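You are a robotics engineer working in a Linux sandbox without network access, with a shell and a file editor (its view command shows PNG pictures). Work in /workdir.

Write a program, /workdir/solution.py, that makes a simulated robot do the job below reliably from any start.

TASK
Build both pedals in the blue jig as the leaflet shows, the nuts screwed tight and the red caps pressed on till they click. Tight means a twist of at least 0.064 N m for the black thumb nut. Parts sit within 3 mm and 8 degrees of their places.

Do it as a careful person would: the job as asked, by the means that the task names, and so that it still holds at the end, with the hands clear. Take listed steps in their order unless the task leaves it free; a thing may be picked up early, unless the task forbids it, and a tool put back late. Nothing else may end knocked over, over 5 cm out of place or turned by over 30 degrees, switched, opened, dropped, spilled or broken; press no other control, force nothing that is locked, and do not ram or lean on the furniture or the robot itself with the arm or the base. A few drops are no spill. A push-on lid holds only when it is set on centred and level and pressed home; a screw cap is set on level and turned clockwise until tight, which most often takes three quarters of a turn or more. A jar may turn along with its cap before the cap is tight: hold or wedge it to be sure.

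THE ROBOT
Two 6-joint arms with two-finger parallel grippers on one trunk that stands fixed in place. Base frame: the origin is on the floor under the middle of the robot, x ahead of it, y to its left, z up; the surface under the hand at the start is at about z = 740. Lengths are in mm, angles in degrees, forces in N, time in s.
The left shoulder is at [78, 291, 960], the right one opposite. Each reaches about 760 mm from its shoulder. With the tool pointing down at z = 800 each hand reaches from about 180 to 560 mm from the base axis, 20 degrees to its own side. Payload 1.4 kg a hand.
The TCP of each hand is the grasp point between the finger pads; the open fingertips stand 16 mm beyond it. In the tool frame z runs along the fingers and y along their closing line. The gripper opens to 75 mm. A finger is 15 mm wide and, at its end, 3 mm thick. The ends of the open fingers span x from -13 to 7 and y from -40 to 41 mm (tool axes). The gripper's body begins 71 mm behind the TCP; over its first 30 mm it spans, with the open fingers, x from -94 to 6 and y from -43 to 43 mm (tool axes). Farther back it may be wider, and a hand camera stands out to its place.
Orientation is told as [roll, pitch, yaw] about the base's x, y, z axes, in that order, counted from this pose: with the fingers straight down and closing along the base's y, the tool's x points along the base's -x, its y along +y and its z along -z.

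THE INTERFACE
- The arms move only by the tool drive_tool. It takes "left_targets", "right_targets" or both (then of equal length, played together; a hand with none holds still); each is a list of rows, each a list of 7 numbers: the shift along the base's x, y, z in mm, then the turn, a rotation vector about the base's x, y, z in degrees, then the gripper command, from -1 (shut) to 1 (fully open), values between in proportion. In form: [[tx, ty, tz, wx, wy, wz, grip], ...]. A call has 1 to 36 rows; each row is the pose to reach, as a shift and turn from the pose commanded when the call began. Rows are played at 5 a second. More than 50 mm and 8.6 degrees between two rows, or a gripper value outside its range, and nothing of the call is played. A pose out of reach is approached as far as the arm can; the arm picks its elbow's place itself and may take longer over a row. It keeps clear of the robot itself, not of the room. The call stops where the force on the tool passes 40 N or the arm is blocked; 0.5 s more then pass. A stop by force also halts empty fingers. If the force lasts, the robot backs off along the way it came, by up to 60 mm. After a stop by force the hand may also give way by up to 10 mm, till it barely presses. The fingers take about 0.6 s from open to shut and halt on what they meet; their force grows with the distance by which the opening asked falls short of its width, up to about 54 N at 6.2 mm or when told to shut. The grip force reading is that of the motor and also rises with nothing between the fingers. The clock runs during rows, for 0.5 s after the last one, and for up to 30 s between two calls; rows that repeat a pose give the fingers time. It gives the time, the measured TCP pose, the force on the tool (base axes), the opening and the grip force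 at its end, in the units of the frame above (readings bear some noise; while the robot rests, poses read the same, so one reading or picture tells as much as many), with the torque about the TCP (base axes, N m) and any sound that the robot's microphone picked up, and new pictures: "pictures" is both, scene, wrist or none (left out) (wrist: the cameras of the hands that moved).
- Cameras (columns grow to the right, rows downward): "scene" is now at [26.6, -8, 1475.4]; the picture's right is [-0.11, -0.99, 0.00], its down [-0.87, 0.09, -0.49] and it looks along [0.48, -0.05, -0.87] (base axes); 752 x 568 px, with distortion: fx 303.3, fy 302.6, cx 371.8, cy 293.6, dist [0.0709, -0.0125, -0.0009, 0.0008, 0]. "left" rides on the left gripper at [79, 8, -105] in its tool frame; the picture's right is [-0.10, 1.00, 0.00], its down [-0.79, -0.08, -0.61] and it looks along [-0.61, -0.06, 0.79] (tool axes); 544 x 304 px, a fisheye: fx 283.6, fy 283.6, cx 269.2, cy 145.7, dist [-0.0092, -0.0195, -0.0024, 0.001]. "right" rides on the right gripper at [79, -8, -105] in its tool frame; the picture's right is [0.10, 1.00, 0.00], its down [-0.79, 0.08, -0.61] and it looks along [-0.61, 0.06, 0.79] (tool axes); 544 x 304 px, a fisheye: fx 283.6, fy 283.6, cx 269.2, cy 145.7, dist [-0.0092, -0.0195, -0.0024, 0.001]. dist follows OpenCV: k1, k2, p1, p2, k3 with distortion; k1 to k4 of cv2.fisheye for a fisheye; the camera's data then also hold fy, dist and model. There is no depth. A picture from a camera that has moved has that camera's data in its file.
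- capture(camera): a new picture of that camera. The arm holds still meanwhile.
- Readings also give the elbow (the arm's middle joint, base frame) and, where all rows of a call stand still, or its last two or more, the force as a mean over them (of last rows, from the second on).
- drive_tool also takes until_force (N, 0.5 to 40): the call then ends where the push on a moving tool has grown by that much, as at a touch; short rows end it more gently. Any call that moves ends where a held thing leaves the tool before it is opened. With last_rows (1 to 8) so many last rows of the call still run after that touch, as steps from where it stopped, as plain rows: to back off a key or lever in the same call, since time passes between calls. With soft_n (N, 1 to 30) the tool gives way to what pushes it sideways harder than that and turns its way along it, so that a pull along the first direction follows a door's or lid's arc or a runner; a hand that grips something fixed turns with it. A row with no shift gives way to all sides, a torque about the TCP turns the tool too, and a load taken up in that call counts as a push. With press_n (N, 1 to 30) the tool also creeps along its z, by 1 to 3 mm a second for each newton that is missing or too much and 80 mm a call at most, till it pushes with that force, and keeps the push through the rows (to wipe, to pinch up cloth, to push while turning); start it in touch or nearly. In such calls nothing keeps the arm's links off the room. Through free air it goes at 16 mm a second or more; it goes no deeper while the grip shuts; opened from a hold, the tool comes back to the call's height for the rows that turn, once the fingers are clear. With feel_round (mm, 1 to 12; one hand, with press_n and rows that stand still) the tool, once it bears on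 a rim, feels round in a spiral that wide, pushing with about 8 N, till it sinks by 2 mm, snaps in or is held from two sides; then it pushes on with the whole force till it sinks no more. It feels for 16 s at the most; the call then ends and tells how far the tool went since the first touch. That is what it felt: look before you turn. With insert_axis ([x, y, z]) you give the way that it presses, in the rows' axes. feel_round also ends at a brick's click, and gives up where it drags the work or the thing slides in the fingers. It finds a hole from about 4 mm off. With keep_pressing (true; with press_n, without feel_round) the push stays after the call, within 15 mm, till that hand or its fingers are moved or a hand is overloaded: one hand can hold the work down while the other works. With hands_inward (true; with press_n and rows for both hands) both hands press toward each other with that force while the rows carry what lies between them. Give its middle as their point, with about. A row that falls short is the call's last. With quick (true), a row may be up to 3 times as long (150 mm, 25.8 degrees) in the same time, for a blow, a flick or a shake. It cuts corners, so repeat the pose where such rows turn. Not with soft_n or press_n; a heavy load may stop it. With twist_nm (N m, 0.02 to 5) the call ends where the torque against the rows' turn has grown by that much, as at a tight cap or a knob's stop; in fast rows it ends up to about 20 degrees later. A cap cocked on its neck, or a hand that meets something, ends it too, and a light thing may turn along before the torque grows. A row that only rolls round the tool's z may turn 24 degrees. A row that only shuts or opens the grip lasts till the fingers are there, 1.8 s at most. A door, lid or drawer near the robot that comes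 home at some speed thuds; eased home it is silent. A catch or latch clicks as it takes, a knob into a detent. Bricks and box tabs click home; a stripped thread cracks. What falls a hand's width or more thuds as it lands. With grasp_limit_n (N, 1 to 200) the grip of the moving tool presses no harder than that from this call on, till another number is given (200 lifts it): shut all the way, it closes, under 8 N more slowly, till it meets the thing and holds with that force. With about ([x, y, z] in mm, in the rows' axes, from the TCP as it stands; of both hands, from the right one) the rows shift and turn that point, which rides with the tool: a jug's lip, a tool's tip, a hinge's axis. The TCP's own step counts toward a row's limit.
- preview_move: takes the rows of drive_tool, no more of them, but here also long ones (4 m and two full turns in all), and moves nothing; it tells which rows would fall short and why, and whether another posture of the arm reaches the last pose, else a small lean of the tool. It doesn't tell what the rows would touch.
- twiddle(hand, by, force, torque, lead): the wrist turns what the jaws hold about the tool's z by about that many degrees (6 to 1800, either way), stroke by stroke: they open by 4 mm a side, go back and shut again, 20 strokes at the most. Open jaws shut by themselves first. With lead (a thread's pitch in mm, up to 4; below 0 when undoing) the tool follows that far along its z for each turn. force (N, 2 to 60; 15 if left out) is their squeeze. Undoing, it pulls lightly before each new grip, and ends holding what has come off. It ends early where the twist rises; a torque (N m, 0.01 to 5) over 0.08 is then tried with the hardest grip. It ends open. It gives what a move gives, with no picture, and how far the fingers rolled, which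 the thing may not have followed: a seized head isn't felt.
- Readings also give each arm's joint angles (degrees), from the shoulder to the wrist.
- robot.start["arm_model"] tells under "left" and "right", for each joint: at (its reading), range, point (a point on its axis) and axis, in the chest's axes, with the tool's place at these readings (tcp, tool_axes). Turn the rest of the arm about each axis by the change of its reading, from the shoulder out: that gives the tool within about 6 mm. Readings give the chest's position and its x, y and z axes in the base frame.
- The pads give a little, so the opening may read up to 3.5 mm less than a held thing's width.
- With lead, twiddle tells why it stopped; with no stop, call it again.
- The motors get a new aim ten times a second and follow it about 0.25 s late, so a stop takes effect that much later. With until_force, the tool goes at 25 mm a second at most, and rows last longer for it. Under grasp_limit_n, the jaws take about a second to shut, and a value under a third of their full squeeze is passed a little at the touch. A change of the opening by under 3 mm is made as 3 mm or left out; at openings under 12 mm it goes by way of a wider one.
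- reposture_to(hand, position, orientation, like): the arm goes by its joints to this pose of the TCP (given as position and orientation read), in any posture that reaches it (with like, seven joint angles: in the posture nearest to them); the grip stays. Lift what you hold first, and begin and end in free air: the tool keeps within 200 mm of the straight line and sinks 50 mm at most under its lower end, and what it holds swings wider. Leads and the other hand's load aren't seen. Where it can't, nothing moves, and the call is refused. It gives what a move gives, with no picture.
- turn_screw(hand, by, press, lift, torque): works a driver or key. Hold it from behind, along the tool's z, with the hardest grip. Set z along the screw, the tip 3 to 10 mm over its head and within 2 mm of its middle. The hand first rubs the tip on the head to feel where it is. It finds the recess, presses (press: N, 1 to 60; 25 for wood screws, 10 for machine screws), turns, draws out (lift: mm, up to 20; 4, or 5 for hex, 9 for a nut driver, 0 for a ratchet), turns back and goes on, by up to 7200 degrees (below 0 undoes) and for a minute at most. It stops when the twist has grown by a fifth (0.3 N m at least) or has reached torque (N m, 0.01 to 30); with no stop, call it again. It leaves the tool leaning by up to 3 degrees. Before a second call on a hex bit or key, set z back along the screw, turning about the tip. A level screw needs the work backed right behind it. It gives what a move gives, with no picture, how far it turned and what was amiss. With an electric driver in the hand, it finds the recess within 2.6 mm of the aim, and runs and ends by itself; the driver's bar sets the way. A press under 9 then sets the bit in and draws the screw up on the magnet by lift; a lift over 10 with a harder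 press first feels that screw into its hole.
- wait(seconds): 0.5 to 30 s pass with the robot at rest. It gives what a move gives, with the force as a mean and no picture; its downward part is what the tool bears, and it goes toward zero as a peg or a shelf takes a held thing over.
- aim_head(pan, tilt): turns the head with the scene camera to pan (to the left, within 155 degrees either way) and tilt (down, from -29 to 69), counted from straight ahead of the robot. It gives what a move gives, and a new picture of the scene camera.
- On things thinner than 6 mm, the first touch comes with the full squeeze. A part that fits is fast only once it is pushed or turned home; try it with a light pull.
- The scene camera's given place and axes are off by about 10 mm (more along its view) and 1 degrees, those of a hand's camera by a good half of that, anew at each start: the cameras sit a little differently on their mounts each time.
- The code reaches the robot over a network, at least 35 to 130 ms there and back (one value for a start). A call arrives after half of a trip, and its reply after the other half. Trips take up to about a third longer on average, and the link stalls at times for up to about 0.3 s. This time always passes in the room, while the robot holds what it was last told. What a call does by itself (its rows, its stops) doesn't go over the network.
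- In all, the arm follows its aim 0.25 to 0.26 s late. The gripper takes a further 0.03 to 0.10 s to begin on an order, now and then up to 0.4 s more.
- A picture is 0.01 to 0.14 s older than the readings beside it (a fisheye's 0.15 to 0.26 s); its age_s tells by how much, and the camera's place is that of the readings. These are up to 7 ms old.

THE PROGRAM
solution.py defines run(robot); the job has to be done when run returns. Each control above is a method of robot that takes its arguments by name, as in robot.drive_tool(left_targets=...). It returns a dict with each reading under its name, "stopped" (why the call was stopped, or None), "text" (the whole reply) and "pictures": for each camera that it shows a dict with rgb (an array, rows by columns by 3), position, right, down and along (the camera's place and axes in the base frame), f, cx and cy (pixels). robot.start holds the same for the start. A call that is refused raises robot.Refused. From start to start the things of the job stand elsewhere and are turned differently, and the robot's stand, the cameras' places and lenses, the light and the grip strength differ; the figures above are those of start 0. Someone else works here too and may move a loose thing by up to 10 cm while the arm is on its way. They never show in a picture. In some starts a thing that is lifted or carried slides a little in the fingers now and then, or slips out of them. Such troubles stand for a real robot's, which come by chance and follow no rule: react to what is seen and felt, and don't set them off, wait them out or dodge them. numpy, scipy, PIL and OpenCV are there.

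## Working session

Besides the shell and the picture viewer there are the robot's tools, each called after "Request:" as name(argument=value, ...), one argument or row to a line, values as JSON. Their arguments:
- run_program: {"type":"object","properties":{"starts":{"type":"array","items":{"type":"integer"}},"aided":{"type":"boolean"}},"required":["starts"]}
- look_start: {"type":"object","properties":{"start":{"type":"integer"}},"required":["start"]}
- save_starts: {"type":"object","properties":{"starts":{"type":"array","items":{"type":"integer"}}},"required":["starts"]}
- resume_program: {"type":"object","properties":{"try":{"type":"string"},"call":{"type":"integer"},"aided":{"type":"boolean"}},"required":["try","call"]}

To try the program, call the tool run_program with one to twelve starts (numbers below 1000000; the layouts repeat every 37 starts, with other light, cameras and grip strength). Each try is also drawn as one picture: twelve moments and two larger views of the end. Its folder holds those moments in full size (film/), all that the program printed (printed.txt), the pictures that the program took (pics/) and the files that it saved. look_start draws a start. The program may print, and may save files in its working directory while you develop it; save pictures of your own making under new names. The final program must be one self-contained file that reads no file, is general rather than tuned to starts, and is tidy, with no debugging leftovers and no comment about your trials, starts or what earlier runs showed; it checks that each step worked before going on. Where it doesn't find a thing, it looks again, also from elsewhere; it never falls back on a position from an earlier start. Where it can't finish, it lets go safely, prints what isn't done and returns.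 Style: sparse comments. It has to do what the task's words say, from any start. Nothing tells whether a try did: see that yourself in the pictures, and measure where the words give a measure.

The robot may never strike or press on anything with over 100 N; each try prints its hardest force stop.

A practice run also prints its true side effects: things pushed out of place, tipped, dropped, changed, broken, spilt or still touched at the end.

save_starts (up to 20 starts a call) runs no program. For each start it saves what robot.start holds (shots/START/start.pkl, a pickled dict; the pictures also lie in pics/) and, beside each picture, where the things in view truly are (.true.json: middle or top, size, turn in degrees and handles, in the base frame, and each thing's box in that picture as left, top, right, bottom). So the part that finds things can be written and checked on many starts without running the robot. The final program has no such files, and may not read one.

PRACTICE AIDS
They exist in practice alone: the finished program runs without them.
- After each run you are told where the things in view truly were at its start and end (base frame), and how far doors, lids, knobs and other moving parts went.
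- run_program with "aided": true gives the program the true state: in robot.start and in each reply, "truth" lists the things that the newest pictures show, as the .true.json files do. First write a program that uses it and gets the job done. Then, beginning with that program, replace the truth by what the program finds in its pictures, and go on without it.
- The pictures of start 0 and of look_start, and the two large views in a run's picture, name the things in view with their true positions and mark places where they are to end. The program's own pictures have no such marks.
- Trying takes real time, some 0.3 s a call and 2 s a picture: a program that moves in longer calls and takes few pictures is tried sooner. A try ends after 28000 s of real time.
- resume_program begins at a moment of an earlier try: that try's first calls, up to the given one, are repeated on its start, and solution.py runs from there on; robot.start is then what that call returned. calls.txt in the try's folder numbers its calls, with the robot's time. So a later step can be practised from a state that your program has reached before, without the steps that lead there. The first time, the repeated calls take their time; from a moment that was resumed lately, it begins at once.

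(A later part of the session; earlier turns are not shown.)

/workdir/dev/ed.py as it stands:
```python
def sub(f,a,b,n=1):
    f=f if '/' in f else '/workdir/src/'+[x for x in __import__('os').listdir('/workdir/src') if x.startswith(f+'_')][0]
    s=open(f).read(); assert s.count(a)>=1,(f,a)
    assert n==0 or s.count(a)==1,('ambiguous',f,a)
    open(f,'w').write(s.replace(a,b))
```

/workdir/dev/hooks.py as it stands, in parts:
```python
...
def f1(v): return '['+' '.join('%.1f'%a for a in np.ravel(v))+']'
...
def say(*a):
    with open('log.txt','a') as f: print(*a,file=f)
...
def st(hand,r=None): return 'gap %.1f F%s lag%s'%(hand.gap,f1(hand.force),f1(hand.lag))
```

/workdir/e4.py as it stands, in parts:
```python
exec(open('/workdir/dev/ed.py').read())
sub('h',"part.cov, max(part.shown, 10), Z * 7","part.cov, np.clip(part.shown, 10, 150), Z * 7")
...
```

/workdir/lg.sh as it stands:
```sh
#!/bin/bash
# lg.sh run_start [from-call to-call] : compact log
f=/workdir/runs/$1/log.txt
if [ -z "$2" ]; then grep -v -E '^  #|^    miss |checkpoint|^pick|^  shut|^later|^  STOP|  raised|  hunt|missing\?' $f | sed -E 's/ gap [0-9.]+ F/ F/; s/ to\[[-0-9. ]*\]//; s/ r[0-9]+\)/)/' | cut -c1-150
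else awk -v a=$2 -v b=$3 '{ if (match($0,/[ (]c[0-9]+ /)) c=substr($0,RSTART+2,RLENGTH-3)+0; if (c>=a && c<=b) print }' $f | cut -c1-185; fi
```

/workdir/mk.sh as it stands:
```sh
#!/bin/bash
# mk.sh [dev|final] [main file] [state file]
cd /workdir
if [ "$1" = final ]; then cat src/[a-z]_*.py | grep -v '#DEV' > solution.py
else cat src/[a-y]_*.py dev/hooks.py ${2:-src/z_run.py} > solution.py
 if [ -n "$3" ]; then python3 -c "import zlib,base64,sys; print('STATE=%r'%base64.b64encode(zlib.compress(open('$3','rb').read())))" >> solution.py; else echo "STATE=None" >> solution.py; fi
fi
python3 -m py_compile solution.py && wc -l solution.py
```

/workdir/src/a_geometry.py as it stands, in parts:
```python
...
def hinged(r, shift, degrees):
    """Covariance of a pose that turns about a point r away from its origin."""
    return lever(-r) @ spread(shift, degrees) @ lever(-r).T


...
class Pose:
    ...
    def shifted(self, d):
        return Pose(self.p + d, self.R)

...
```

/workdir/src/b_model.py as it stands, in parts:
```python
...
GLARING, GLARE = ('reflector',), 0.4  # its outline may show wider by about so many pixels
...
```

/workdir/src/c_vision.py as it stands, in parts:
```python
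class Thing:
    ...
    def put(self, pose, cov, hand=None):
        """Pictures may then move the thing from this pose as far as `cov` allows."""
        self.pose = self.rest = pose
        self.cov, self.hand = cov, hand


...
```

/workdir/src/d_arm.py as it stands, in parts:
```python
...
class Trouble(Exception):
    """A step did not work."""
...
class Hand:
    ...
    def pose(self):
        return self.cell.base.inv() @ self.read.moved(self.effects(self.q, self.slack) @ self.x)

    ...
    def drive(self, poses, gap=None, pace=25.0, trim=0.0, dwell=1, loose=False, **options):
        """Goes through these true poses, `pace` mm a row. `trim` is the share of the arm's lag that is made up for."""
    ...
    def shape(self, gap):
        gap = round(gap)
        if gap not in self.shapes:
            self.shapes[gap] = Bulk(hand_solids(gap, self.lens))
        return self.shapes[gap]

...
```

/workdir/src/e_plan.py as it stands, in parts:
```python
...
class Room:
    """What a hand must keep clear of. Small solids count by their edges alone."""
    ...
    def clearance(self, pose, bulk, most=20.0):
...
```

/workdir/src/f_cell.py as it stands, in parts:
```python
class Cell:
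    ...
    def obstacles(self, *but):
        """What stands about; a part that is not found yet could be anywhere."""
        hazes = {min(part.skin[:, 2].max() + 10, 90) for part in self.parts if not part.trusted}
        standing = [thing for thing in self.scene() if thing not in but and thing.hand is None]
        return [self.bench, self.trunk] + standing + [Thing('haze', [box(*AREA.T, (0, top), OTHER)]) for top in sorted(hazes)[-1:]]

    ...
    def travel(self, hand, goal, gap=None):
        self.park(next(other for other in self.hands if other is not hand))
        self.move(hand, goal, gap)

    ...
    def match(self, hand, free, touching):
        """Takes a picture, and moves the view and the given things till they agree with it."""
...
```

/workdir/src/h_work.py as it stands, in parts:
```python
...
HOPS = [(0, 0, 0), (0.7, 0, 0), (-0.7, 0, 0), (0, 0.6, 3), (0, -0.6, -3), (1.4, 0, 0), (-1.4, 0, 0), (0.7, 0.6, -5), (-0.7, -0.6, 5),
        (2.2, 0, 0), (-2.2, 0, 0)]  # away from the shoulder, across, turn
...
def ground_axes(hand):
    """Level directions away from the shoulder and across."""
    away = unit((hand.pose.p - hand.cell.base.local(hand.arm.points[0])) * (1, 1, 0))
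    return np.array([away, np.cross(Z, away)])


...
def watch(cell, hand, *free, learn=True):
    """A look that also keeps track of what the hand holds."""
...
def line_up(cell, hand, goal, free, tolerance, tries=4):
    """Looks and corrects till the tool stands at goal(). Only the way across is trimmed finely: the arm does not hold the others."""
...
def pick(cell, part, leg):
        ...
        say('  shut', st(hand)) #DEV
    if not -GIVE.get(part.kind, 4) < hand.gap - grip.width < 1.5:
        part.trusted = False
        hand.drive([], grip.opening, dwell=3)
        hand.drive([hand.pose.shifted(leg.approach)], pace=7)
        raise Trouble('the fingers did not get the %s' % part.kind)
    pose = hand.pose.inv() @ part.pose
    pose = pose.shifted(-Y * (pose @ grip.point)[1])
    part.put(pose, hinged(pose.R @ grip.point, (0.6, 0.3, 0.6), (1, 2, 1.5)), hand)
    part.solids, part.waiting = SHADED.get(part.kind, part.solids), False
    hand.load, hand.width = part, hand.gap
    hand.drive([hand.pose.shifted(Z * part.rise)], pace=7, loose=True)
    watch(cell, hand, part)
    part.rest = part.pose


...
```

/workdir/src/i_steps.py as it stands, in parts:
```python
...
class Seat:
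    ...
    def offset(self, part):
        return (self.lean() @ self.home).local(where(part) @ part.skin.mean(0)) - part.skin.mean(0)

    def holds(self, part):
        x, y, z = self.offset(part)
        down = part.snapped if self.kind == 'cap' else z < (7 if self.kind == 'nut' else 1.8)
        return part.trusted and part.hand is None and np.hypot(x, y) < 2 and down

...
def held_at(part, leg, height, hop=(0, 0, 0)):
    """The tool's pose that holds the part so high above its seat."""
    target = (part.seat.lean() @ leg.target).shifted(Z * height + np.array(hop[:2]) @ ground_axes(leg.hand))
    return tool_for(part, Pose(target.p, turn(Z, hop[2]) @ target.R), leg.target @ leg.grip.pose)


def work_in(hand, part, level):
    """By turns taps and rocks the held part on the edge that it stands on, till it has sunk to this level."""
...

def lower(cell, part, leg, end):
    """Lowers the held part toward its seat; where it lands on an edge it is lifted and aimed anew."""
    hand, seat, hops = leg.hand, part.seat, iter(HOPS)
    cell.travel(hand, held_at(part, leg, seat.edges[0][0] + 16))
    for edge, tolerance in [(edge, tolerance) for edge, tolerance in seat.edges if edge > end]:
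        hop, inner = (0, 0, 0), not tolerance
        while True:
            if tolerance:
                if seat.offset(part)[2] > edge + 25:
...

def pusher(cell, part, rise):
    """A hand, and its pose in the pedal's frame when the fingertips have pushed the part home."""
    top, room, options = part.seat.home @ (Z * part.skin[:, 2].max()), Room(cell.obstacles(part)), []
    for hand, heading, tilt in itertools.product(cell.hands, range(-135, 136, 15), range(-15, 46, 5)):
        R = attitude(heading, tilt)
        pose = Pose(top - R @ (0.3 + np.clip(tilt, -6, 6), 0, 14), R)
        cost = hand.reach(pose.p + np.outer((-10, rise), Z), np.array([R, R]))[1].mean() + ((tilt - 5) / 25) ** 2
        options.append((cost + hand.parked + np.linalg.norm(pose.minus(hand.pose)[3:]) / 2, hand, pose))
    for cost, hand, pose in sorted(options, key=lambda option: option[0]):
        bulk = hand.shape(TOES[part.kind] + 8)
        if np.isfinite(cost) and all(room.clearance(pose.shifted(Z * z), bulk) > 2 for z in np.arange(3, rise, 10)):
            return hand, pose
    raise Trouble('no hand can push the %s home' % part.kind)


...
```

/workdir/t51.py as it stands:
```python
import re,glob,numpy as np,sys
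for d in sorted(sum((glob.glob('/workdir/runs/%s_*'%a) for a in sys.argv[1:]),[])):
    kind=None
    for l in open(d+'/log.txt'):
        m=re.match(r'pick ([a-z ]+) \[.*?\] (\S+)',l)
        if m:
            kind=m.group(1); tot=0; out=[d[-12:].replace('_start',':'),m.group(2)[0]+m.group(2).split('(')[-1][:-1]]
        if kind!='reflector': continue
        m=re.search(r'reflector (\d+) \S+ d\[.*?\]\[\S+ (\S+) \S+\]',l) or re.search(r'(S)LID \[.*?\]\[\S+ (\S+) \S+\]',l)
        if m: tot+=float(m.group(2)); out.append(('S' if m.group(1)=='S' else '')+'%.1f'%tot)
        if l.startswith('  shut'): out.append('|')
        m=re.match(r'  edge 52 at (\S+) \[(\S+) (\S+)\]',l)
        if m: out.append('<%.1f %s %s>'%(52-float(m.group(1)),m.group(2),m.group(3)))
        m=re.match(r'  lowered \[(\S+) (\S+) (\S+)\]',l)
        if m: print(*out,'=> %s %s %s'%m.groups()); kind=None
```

```bash
cd /workdir && export OMP_NUM_THREADS=1; (timeout 550 python3 t56.py 027 > /tmp/a1.txt 2>&1 & timeout 550 python3 t56.py 024 023 > /tmp/a2.txt 2>&1; wait); cat /tmp/a1.txt /tmp/a2.txt | wc -l; cat /tmp/a1.txt /tmp/a2.txt | grep -E "S|pass|Error" | cut -c1-260; python3 t51.py 027 029 | grep S | cut -c1-200; grep -h -B2 -A1 SLID runs/02[79]_*/log.txt | grep -E "SLID|#" | cut -c1-150 | head -40
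```

```text
38
pass 28 [ 0.11  0.19 -0.08  0.18] [0.61 0.43 0.8  0.46]
FileNotFoundError: [Errno 2] No such file or directory: '/workdir/runs/023_start0/log.txt'
027:113 l0,45 0.1 0.2 0.1 0.2 | -0.8 S-4.6 -7.8 -4.9 -7.5 -4.4 <4.9 0.2 1.6> => 3.6 1.1 19.7
029:172 l0,30 -0.2 0.0 0.1 0.1 | 0.4 S-3.3 -3.6 -3.8 <5.9 -0.1 -0.1> => 1.7 0.1 11.9
029:172 l0,20 -0.3 -0.1 | -1.6 S-3.8 -1.8 -2.3 <3.8 -0.4 1.6> => -1.5 5.0 26.7
  #283 c878 l 962 0.76 e[0.4 0.4 -0.1][-0.0 0.0 -0.0] | reflector 56 0.71 d[-0.6 -0.2 0.6][0.8 -1.0 0.9]
    SLID [1.7 -0.0 4.0][0.7 -3.8 0.7] 0.85
  #284 c881 l 531 0.86 e[-0.4 0.1 -1.0][-0.0 0.1 -0.1] | reflector 60 0.83 d[-3.2 0.0 1.7][-1.3 -3.2 -1.5] | body 146 0.73 d[0.0 0.1 -0.0][0.2 0.2 0.3
  #129 c387 r 897 0.89 e[-0.5 0.2 -2.4][0.0 0.0 0.1] | nut 36 0.40 d[-0.3 -0.1 -0.1][-0.1 -0.2 0.1]
    SLID [0.1 -0.2 -0.3][0.1 -0.5 0.6] 0.56
  #130 c391 r 677 0.71 e[-2.4 1.3 -2.8][0.2 0.2 0.3] | nut 41 0.51 d[0.1 0.0 -0.5][-0.1 4.2 0.1] | body 142 0.05 d[-0.5 -0.1 -0.0][0.1 -0.7 -0.2]
    SLID [0.1 0.0 1.9][-0.1 7.1 0.1] 0.70
  #150 c435 r 659 0.78 e[0.7 1.1 0.9][0.3 -0.3 0.1] | nut 37 0.23 d[-1.1 -0.3 -0.7][0.0 -0.9 0.3] | body 130 0.14 d[0.2 -0.1 -0.0][0.1 0.3 0.6]
    SLID [2.0 0.1 -1.3][-0.4 13.7 0.3] 0.57
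  #155 c446 r 612 0.81 e[0.3 1.4 1.0][0.3 -0.1 0.2] | nut 16 0.62 d[-0.1 -0.1 -0.2][0.1 3.4 -0.3] | body 139 0.08 d[-0.1 0.1 0.0][-0.2 -0.2 -0.4]
    SLID [-0.1 0.0 -0.5][-0.2 -3.5 0.7] 0.80
  #180 c501 r 652 0.78 e[1.4 1.6 1.8][0.4 -0.4 0.2] | nut 21 0.29 d[1.1 0.0 0.5][-0.0 4.0 -0.0] | body 163 0.07 d[0.0 0.2 0.1][-0.3 0.0 -0.9]
    SLID [-1.3 -0.1 -1.4][0.2 -2.4 -1.5] 0.62
  #187 c516 r 679 0.75 e[0.5 1.1 1.0][0.1 -0.2 0.2] | nut 24 0.50 d[-0.4 0.0 -0.4][-0.2 2.5 0.5] | body 155 0.10 d[0.4 -0.2 -0.0][0.2 0.7 -1.2]
    SLID [1.2 -0.1 -1.4][-0.5 -2.7 2.1] 0.64
  #29 c81 l 617 0.84 e[-0.0 0.4 -0.1][0.2 0.1 0.0] | cap 31 0.53 d[-0.3 -0.1 0.2][-0.1 -0.1 -0.1]
    SLID [-1.0 -0.4 1.6][0.1 4.3 2.4] 0.70
  #264 c851 l 829 0.89 e[-0.2 0.1 -0.8][0.0 0.1 0.0] | reflector 38 0.63 d[0.7 -0.1 -0.4][-0.1 0.7 -0.2]
    SLID [-0.5 -0.8 16.2][0.5 -10.0 -0.7] 0.78
  #19 c57 l 616 0.92 e[-0.5 0.2 -0.7][0.0 0.2 0.1] | spindle 70 0.34 d[2.7 -0.7 -1.3][0.3 2.4 0.3]
    SLID [3.6 0.3 13.5][2.3 -3.5 3.0] 0.76
  #20 c60 l 822 0.89 e[1.5 1.8 -0.8][0.2 -0.0 0.2] | spindle 84 0.81 d[-0.2 0.1 0.2][0.2 -0.2 0.3]
  #221 c707 l 1002 0.87 e[0.0 0.7 -0.1][0.1 0.0 0.1] | reflector 55 0.52 d[0.4 0.1 -0.2][0.5 0.3 1.7]
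    SLID [-0.7 0.1 -1.0][0.6 -3.7 0.4] 0.67
  #222 c710 l 785 0.82 e[-0.8 0.0 -0.1][0.0 -0.0 0.1] | reflector 56 0.84 d[-0.2 -0.3 0.2][0.3 -0.3 -0.2] | body 188 0.85 d[-0.0 -0.1 -0.0][0.1 0.2 -0
  #228 c726 l 763 0.87 e[-0.2 -0.3 -0.4][-0.1 0.0 -0.1] | reflector 51 0.61 d[-1.5 -1.0 0.2][1.8 -1.5 3.3]
    SLID [-0.6 0.1 -1.0][0.4 -2.2 2.1] 0.74
  #229 c729 l 853 0.88 e[-0.9 0.1 -0.2][-0.0 -0.0 0.1] | reflector 53 0.82 d[1.9 0.5 -0.7][-0.6 2.0 0.2] | body 241 0.61 d[0.1 0.2 -0.0][0.1 0.1 -0.1]
  #168 c565 l 529 0.94 e[-0.2 0.2 -0.7][0.1 0.1 -0.0] | cap 74 0.15 d[-0.9 0.3 -0.3][-0.3 -0.8 0.4]
    SLID [-1.7 0.0 -2.8][-0.2 0.7 0.5] 0.66
  #169 c568 l 813 0.83 e[0.4 0.9 -0.4][-0.2 -0.1 -0.0] | cap 67 0.62 d[-0.1 -0.3 0.1][0.4 0.4 -0.6] | body 277 0.78 d[-0.0 -0.2 -0.1][-0.1 -0.1 -0.1]
```

```bash
cd /workdir && grep -l "SLID \[-0.5 -0.8 16.2\]" runs/02[79]_*/log.txt; f=$(grep -l "SLID \[-0.5 -0.8 16.2\]" runs/02[79]_*/log.txt); grep -B14 -A14 "SLID \[-0.5 -0.8 16.2\]" $f | cut -c1-170
```

```text
runs/027_start136/log.txt
  #260 c839 l 684 0.77 e[0.0 0.3 -0.2][-0.1 -0.1 -0.1] | reflector 54 0.89 d[-1.1 0.2 0.4][-0.9 -1.0 -0.8] | body 182 0.87 d[0.1 -0.0 0.0][-0.1 0.0 -0.8]
    miss 0.8 0.2 -0.0 [0.2 -1.0 1.6] gap 6.1 F[0.6 0.0 0.3] lag[0.2 0.1 -0.0]
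  edge 52 at 44.7 [-0.4 -0.1] gap 6.1 F[2.9 -1.4 0.1] lag[0.0 0.8 -1.4]
  lowered [1.1 -0.7 9.5] gap 6.1 F[3.9 -2.6 3.4] lag[1.3 0.3 0.8]
  #261 c843 l 1118 0.83 e[-0.4 -0.6 -0.0][-0.2 -0.2 -0.1]
  in seat reflector [0.5 0.0 0.2] 0.65 22 True
== checkpoint (c844 t1662 r2258) {'drive_tool': 1598, 'aim_head': 9, 'capture': 395}
route reflector l(0,30)(0,30) g[0.0 53.0] d10 to[149.8 100.9] 2.0  (c844 t1662 r2258)
pick reflector [88.0 220.0 0.0] l(0,30)(0,30) g[0.0 53.0] d10 to[149.8 100.9] (c844 t1662 r2258)
  #262 c846 l 813 0.91 e[0.2 0.0 0.1][0.1 0.1 0.2] | reflector 46 0.66 d[-0.0 -0.5 -0.0][0.0 -0.1 -0.9]
  #263 c848 l 827 0.91 e[0.0 0.1 0.1][0.0 0.1 0.1] | reflector 50 0.59 d[0.1 0.2 0.1][0.2 0.3 0.1]
    miss -0.2 0.4 -0.0 [-0.0 -0.2 0.2] gap 16.2 F[-0.6 -0.1 1.6] lag[0.4 0.4 0.0]
  shut gap 6.3 F[1.6 -0.5 0.8] lag[0.2 0.5 0.3]
  #264 c851 l 829 0.89 e[-0.2 0.1 -0.8][0.0 0.1 0.0] | reflector 38 0.63 d[0.7 -0.1 -0.4][-0.1 0.7 -0.2]
    SLID [-0.5 -0.8 16.2][0.5 -10.0 -0.7] 0.78
  TEXT c852 left hand out of reach, approached as far as the arm can: row 14 (row 14: the arm can't take that pose from this posture; short by 25.0 mm and 1.0 degrees)
  TEXT c853 left hand out of reach, approached as far as the arm can: row 1 (row 1: the arm can't take that pose from this posture; short by 16.0 mm and 1.0 degrees)
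  raised: the left hand did not get through: None
TROUBLE the left hand did not get through: None (c853 t1677 r2274)
set down reflector [50.0 0.0 0.0] [0.0 0.0 1.0] (c853 t1677 r2274)
  #265 c856 l 1036 0.92 e[0.4 0.9 0.3][-0.1 0.0 0.1] | reflector 73 0.66 d[-0.1 -0.3 0.1][0.5 -0.2 -0.0]
    miss -7.6 5.5 7.8 [-0.8 -0.6 -0.1] gap 6.3 F[-3.8 3.4 0.4] lag[-3.8 7.6 1.5]
  #266 c858 l 997 0.91 e[-0.4 -0.1 -0.5][-0.0 0.1 -0.0] | reflector 72 0.66 d[0.3 0.1 -0.2][-0.1 0.3 0.4]
    miss -4.7 1.8 0.7 [0.1 0.1 -0.3] gap 6.3 F[1.6 -1.7 0.4] lag[-2.6 4.5 1.1]
  down [-2.9 3.6 -1.5][0.1 -0.2 0.1] gap 6.3 F[-2.4 2.3 0.2] lag[-3.6 2.8 0.8]
  #267 c863 l 935 0.91 e[0.1 0.2 -0.3][0.1 0.1 0.0]
  hunt reflector [('0.21', '[285.0 266.0]'), ('0.18', '[67.0 -6.0]'), ('0.10', '[365.0 288.0]')]
  #268 c866 l 721 0.84 e[-0.3 -0.0 0.3][-0.0 -0.1 0.2]
  inspect reflector [47.1 3.5 10.0] -> [42.1 3.9 0.2] [0.0 0.0 1.0] merit 1.29 (0.81 0.98 0.06) lead 1.19
```

```bash
cd /workdir && python3 - <<'E'
exec(open('/workdir/dev/ed.py').read())
sub('h',"""    part.put(pose, hinged(pose.R @ grip.point, (0.6, 0.3, 0.6), (1, 2, 1.5)), hand)
""","""    part.put(pose, hinged(pose.R @ grip.point, (0.6, 0.3, 0.6), (1, 0.6 if part.kind in GLARING else 2, 1.5)), hand)
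""")
sub('i',"""        down = part.snapped if self.kind == 'cap' else z < (7 if self.kind == 'nut' else 1.8)
""","""        down = part.snapped if self.kind == 'cap' else z < {'nut': 7, 'reflector': 3.2}.get(self.kind, 1.8)
""")
E
./lg.sh 029_start179 575 640 | cut -c1-170
```

```text
  #170 c576 r 527 0.91 e[-0.0 -0.5 -0.3][-0.0 0.0 -0.1] | cap 67 0.49 d[0.1 0.0 -0.2][-0.1 -0.3 0.1] | body 239 0.58 d[-0.0 -0.1 -0.0][0.1 0.1 0.1]
    miss -1.6 0.9 -1.1 [0.1 0.1 0.2] gap 25.0 F[4.6 2.8 0.0] lag[-1.4 0.5 -1.0]
  edge 7 at 3.1 [-0.4 0.9] gap 25.0 F[-0.1 -0.8 0.3] lag[-0.5 0.0 1.5]
  lowered [-0.7 0.4 3.1] gap 25.0 F[0.2 -0.2 1.0] lag[-0.5 0.1 1.6]
  #171 c580 r 583 0.92 e[0.3 -0.9 0.7][0.1 -0.1 -0.2]
  in seat cap [0.7 0.4 0.9] 0.57 48 True
push cap right (45,40) h 0.9 (c581 t1197 r1933)
  #172 c584 r 348 0.90 e[0.3 -0.1 -0.8][0.1 0.0 0.1] | body 110 0.75 d[0.0 0.1 -0.0][-0.2 0.0 -0.1]
    miss -0.7 0.5 -0.6 [0.5 -0.1 0.4] gap 16.8 F[1.4 0.9 1.1] lag[-0.8 0.3 0.2]
  press 6 [2.2 1.9 0.7][0.8 -0.7 0.5] gap 9.4 F[-3.9 -0.6 3.5] lag[6.9 4.6 10.1] False
  press 10 [2.3 1.8 -0.4][0.6 -0.4 0.4] gap 9.4 F[0.9 0.2 6.0] lag[11.5 8.1 16.1] False
  press 14 [2.7 1.7 -1.4][0.5 -0.6 0.3] gap 9.4 F[-1.1 -0.5 10.3] lag[16.4 11.5 22.8] False
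  press 18 [4.5 3.7 -3.8][0.8 -1.0 0.4] gap 9.4 F[3.0 1.4 11.6] lag[23.3 16.4 27.4] False
  press 22 [3.2 3.0 -6.8][0.5 -0.5 0.6] gap 9.6 F[-1.1 0.9 10.8] lag[28.6 19.8 31.3] False
  press 26 [5.0 3.4 -7.9][0.5 -1.0 0.5] gap 9.6 F[2.0 1.4 15.9] lag[35.6 24.6 37.1] False
  press 30 [3.8 4.6 -9.6][0.7 -0.7 0.9] gap 9.6 F[-0.6 1.6 16.4] lag[42.0 28.4 42.4] False
  press 34 [2.4 3.5 -12.3][0.7 -0.5 1.1] gap 9.6 F[-0.9 1.4 18.0] lag[46.6 32.3 46.7] False
  #173 c596 r 360 0.94 e[0.3 0.1 -0.7][0.0 -0.0 0.0]
  in seat cap [-0.0 0.2 -0.5] 0.50 63 True
  raised: the cap did not reach its seat
TROUBLE the cap did not reach its seat (c597 t1224 r1998)
push cap right (45,40) h -0.5 (c597 t1224 r1998)
  #174 c600 r 329 0.92 e[0.2 -0.1 -0.0][0.0 0.0 0.0] | body 103 0.84 d[-0.0 -0.1 -0.0][0.1 -0.1 -0.6]
    miss -0.2 1.0 0.2 [0.1 0.3 1.0] gap 17.3 F[2.6 0.7 0.8] lag[-0.6 -0.1 0.0]
  #175 c602 r 354 0.93 e[0.2 -0.4 -0.4][0.0 0.1 0.0] | body 123 0.81 d[0.0 0.0 0.0][-0.0 0.0 -0.1]
    miss -1.0 0.0 -2.1 [-0.1 0.1 0.6] gap 17.3 F[4.2 2.4 0.2] lag[-0.8 0.0 -1.8]
  press 6 [2.3 2.9 0.1][1.0 -0.6 0.3] gap 8.9 F[1.4 0.4 4.4] lag[7.1 5.5 11.0] False
  press 10 [3.5 2.7 -0.9][0.7 -0.9 0.2] gap 8.9 F[1.9 1.2 7.4] lag[12.6 10.1 17.0] False
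  press 14 [3.0 2.8 -2.3][0.6 -0.6 0.3] gap 8.9 F[-4.2 -1.8 8.4] lag[17.9 13.6 22.5] False
  press 18 [3.1 2.7 -4.1][0.6 -0.7 0.8] gap 8.9 F[-1.0 -0.3 10.8] lag[24.1 15.9 27.7] False
  TEXT c608 heard: snap
  press 22 [3.1 2.3 -7.1][0.5 -0.6 0.5] gap 8.9 F[3.2 1.8 11.9] lag[28.8 20.7 31.6] True
  #176 c611 r 348 0.94 e[-0.2 0.7 -0.5][0.0 0.0 0.0]
  in seat cap [0.2 0.8 -1.3] 0.48 56 True
== checkpoint (c612 t1246 r2050) {'drive_tool': 1573, 'aim_head': 3, 'capture': 281, 'wait': 2}
route cap r(-89,0)(-90,0) g[0.0 15.0] d0 to[45.0 -236.5] > r(-90,-40)(0,50) g[0.0 15.0] d0 to[50.0 0.0] > r(0,25)(15,25) g[0.0 15.0] d3 to[149.8 -64.0] 14.3  (c612 t1246 
pick cap [-1.6 -323.5 0.9] r(-89,0)(-90,0) g[0.0 15.0] d0 to[45.0 -236.5] (c612 t1246 r2057)
  #177 c614 r 185 0.88 e[-0.3 0.5 0.3][-0.0 0.2 0.1] | cap 87 0.73 d[0.3 -0.9 -1.2][-0.5 -0.0 -1.4]
  #178 c616 r 186 0.92 e[-0.5 0.1 0.1][0.0 0.1 -0.0] | cap 91 0.70 d[-0.0 -0.1 -0.1][-1.5 -0.0 -0.1]
    miss -0.5 0.7 0.3 [1.4 -0.2 0.3] gap 34.8 F[0.4 0.4 0.8] lag[0.1 1.1 0.6]
  shut gap 25.2 F[-0.8 0.3 0.1] lag[-0.1 0.5 -0.3]
  #179 c619 r 155 0.89 e[-0.7 0.4 -0.8][0.1 0.3 0.0] | cap 59 0.49 d[-0.3 0.0 -0.4][-0.0 1.6 0.0]
set down cap [45.0 -236.5 13.0] [-0.0 -1.0 0.0] (c619 t1266 r2072)
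  #180 c621 r 374 0.94 e[1.1 0.9 0.8][-0.1 -0.1 0.1] | cap 59 0.58 d[0.0 0.1 -0.4][-0.0 0.2 0.0]
    miss 1.3 1.2 7.1 [-0.0 -0.6 0.1] gap 25.2 F[0.5 0.2 1.9] lag[-0.1 1.1 -0.2]
  #181 c623 r 377 0.91 e[-0.5 -0.6 -0.5][-0.1 0.1 -0.1] | cap 59 0.56 d[-0.0 -0.0 -0.1][-0.0 0.6 -0.0]
    miss -0.2 0.6 -0.4 [0.6 -0.1 0.1] gap 25.2 F[-2.7 1.0 0.0] lag[0.3 1.3 0.2]
  down [0.0 -0.1 -1.2][0.2 0.3 0.1] gap 25.2 F[-0.7 -1.0 1.5] lag[0.0 0.6 1.2]
  #182 c629 r 495 0.78 e[0.6 -0.8 0.4][0.1 -0.1 -0.0]
  hunt cap [('0.45', '[47.0 -246.0]'), ('0.19', '[103.0 -124.0]'), ('0.14', '[99.0 -198.0]')]
  #183 c631 r 504 0.84 e[1.0 0.3 0.4][-0.2 -0.0 0.1]
  inspect cap [45.1 -250.7 10.0] -> [45.6 -236.4 12.7] [0.0 -1.0 0.0] merit 1.23 (0.77 0.96 0.06) lead 0.24
route cap r(-90,-40)(0,50) g[0.0 15.0] d0 to[50.0 0.0] > r(0,25)(15,25) g[0.0 15.0] d3 to[149.8 -64.0] 9.8  (c631 t1286 r2094)
pick cap [45.6 -236.4 12.7] r(-90,-40)(0,50) g[0.0 15.0] d0 to[50.0 0.0] (c631 t1286 r2094)
  #184 c633 r 328 0.84 e[0.8 0.4 -0.9][-0.2 -0.1 0.1] | cap 56 0.90 d[0.0 0.3 -0.9][0.4 -0.0 -0.1]
  #185 c635 r 345 0.87 e[-0.2 -0.1 0.0][-0.0 -0.0 0.0] | cap 56 0.66 d[-0.1 0.1 -0.1][0.0 0.0 0.5]
    miss -0.7 0.2 0.8 [-0.4 -0.2 -0.4] gap 36.5 F[-1.3 0.2 1.8] lag[-0.3 0.3 0.5]
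  shut gap 25.0 F[-0.2 -0.6 0.0] lag[0.6 0.1 0.2]
  #186 c638 r 355 0.84 e[0.1 -0.0 -0.9][-0.1 0.1 -0.0] | cap 50 0.57 d[-0.2 0.4 -0.4][-0.2 0.1 0.5]
set down cap [50.0 0.0 0.0] [0.0 0.0 1.0] (c638 t1298 r2109)
  #187 c640 r 953 0.80 e[-1.1 -0.0 -0.5][-0.2 0.3 0.3] | cap 64 0.50 d[-0.1 0.2 -0.0][-0.1 -0.9 0.4]
    miss -1.5 0.7 6.0 [0.7 -0.7 0.6] gap 25.0 F[-0.5 1.2 0.7] lag[-0.4 0.1 0.4]
```

```bash
cd /workdir && python3 - <<'E'
exec(open('/workdir/dev/ed.py').read())
s=open('/workdir/src/i_steps.py').read()
a=s.index('def lower(cell'); b=s.index('def pusher(')
new='''def gets_past(cell, part, leg, edge, inner, end, hop):
    """Lowers the held part onto an edge, and tells whether it went by. Where that is in doubt, it must follow a further push."""
    hand, seat = leg.hand, part.seat
    hand.drive([held_at(part, leg, max(edge - 6, end - 1.5), hop)], pace=2, dwell=2, loose=True)
    if inner:
        work_in(hand, part, max(edge - 3.2, end - 0.2))
    if edge < end + 2:
        return True
    height = seat.offset(part)[2]
    depth = edge - height
    if depth < 3.2:
        depth -= watch(cell, hand, part, learn=False).pose.p[2] - hand.pose.p[2]
    say('  edge %.0f at %.1f' % (edge, edge - depth), f1(ground_axes(hand) @ seat.offset(part)), st(hand)) #DEV
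    if depth < (1.2 if part.kind == 'nut' else 2.2) + max(0, np.hypot(*seat.offset(part)[:2]) - 1.5) / 2:
        return False
    if depth > 4.2 or edge - max([end] + [lower for lower, _ in seat.edges if lower < edge]) < 12:
        return True
    hand.drive([held_at(part, leg, edge - 11, hop)], pace=2, dwell=2, loose=True)
    say('  probe %.1f' % (height - seat.offset(part)[2]), st(hand)) #DEV
    return seat.offset(part)[2] < height - 2.5


def descend(part, leg, end):
    """Lowers the held part by stages, for as long as it follows."""
    start = part.seat.offset(part)[2]
    for height in np.linspace(start, end, int((start - end) / 14) + 2)[1:]:
        leg.hand.drive([held_at(part, leg, height)], pace=5 if start - end > 14 else 2, dwell=1 + (height == end), loose=True)
        if part.seat.offset(part)[2] > height + 7:
            say('  JAM', f1(part.seat.offset(part)), st(leg.hand)) #DEV
            leg.hand.drive([leg.hand.pose], pace=5, loose=True)
            break


def lower(cell, part, leg, end):
    """Lowers the held part toward its seat; where it lands on an edge it is lifted and aimed anew."""
    hand, seat, hops = leg.hand, part.seat, iter(HOPS)
    cell.travel(hand, held_at(part, leg, seat.edges[0][0] + 16))
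    for edge, tolerance in [(edge, tolerance) for edge, tolerance in seat.edges if edge > end]:
        hop, inner = (0, 0, 0), not tolerance
        while True:
            if tolerance:
                if seat.offset(part)[2] > edge + 25:
                    hand.drive([held_at(part, leg, edge + 12)], pace=8, dwell=0, loose=True)
                hand.drive([held_at(part, leg, edge + 5.5, hop)], pace=3)
                line_up(cell, hand, lambda: held_at(part, leg, edge + 5.5, hop), [part, *seat.guides], tolerance)
            if gets_past(cell, part, leg, edge, inner, end, hop):
                break
            hop, tolerance = next(hops, None), 0.35
            rise = 9 if hop else seat.edges[0][0] + 12 - seat.offset(part)[2]
            hand.drive([hand.pose.shifted(Z * rise)], pace=5, dwell=0, loose=True)
            if hop is None:
                raise Trouble('the %s does not go on' % part.kind)
    if seat.offset(part)[2] > end:
        room, bulk = Room(cell.obstacles()), hand.shape(leg.grip.opening)
        end = next((drop for drop in seat.drops if drop >= end and room.clearance(held_at(part, leg, drop), bulk) > 0.5), end)
        descend(part, leg, end - 1.5)
    say('  lowered', f1(seat.offset(part)), st(hand)) #DEV


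'''
open('/workdir/src/i_steps.py','w').write(s[:a]+new+s[b:])
sub('i',"[1].mean() + ((tilt - 5) / 25) ** 2","[1].mean() + part.pushes * ((tilt - 5) / 25) ** 2")
E
cat t50.py; python3 - <<'E'
import re,glob,collections,numpy as np
D=collections.defaultdict(list)
for d in sorted(glob.glob('/workdir/runs/02[5-9]_*/log.txt')):
    kind=None
    for l in open(d):
        m=re.match(r'pick ([a-z ]+) \[.*?\] .* d(\d+)',l)
        if m: kind=m.group(1); drop=int(m.group(2))
        m=re.match(r'  lowered \[(\S+) (\S+) (\S+)\]',l)
        if m: D[kind].append((drop,float(m.group(3))-drop+1.5))
for k,v in D.items():
    v=np.array(v); print(k,len(v),'drop',np.percentile(v[:,0],[0,50,100]),'lag',np.percentile(v[:,1],[0,50,90,97,100]).round(1))
E
```

```text
import re,glob,numpy as np,collections
D=collections.defaultdict(list)
for d in sorted(glob.glob('/workdir/runs/02[579]_*')+glob.glob('/workdir/runs/03*')):
    if not glob.glob(d+'/log.txt'): continue
    kind=None
    for l in open(d+'/log.txt'):
        m=re.match(r'pick ([a-z ]+) \[',l)
        if m: kind=m.group(1)
        m=re.match(r'  edge (\d+) at (\S+) \[(\S+) (\S+)\].*lag\[\S+ \S+ (\S+)\]',l)
        if m: D[kind,int(m.group(1))].append(int(m.group(1))-float(m.group(2)))
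        m=re.match(r'  lowered \[(\S+) (\S+) (\S+)\].*F\[(.*?)\] lag\[\S+ \S+ (\S+)\]',l)
        if m and float(m.group(5))>6: print(d[-12:],kind,l.strip())
for k,v in D.items():
    print(k,len(v),' '.join('%d'%n for n in np.histogram(np.clip(v,-2.9,9.9),np.arange(-3,10.1,1))[0]))
print(list(range(-3,10)))
spindle 48 drop [0. 0. 0.] lag [0.6 1.4 1.7 2.1 2.5]
seal 48 drop [4. 8. 8.] lag [-0.4  1.5  2.6  4.2  5.8]
large bearing 48 drop [ 8.  8. 20.] lag [-0.3  1.4  2.3  3.2  7.5]
body 46 drop [0. 0. 0.] lag [1.1 1.8 2.7 2.9 3.2]
small bearing 45 drop [12. 12. 13.] lag [-2.2  0.6  1.8  2.8  8.3]
bush 40 drop [ 6.  6. 11.] lag [-1.1  0.6  1.1  1.3  1.3]
nut 40 drop [3. 3. 3.] lag [1.  3.8 4.3 4.5 4.6]
cap 39 drop [3. 3. 3.] lag [-4.4  1.9  2.4  2.5  2.6]
reflector 72 drop [10. 10. 12.] lag [-0.4  1.8  3.1 10.3 32.9]
```

```bash
cd /workdir && python3 - <<'E'
exec(open('/workdir/dev/ed.py').read())
sub('i',"[lower for lower, _ in seat.edges if lower < edge]","[other for other, _ in seat.edges if other < edge]")
sub('i',"int((start - end) / 14) + 2","int((start - end) / 16) + 2")
E
export OMP_NUM_THREADS=1; ./mk.sh dev; (timeout 560 python3 dev/sim.py stub 11 > /tmp/s1.txt 2>&1 & timeout 560 python3 dev/sim.py render 3 > /tmp/s2.txt 2>&1; wait); tail -5 /tmp/s1.txt | cut -c1-200; tail -5 /tmp/s2.txt | cut -c1-200
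```

```text
2409 solution.py
Both pedals are built.
stub 11  placed 20 of 20 sim t 1280 cpu 65 looks 187 {'WORLD coll': 96, 'set down': 3}
Both pedals are built.
render 3  placed 20 of 20 sim t 1224 cpu 133 looks 173 {'set down': 1}
```

```bash
cd /workdir && cp -r src bak/src_r030 && ./mk.sh dev && df -h /workdir | tail -1
```

```text
2409 solution.py
/dev/vda        252G  7.5G   74G  10% /
```

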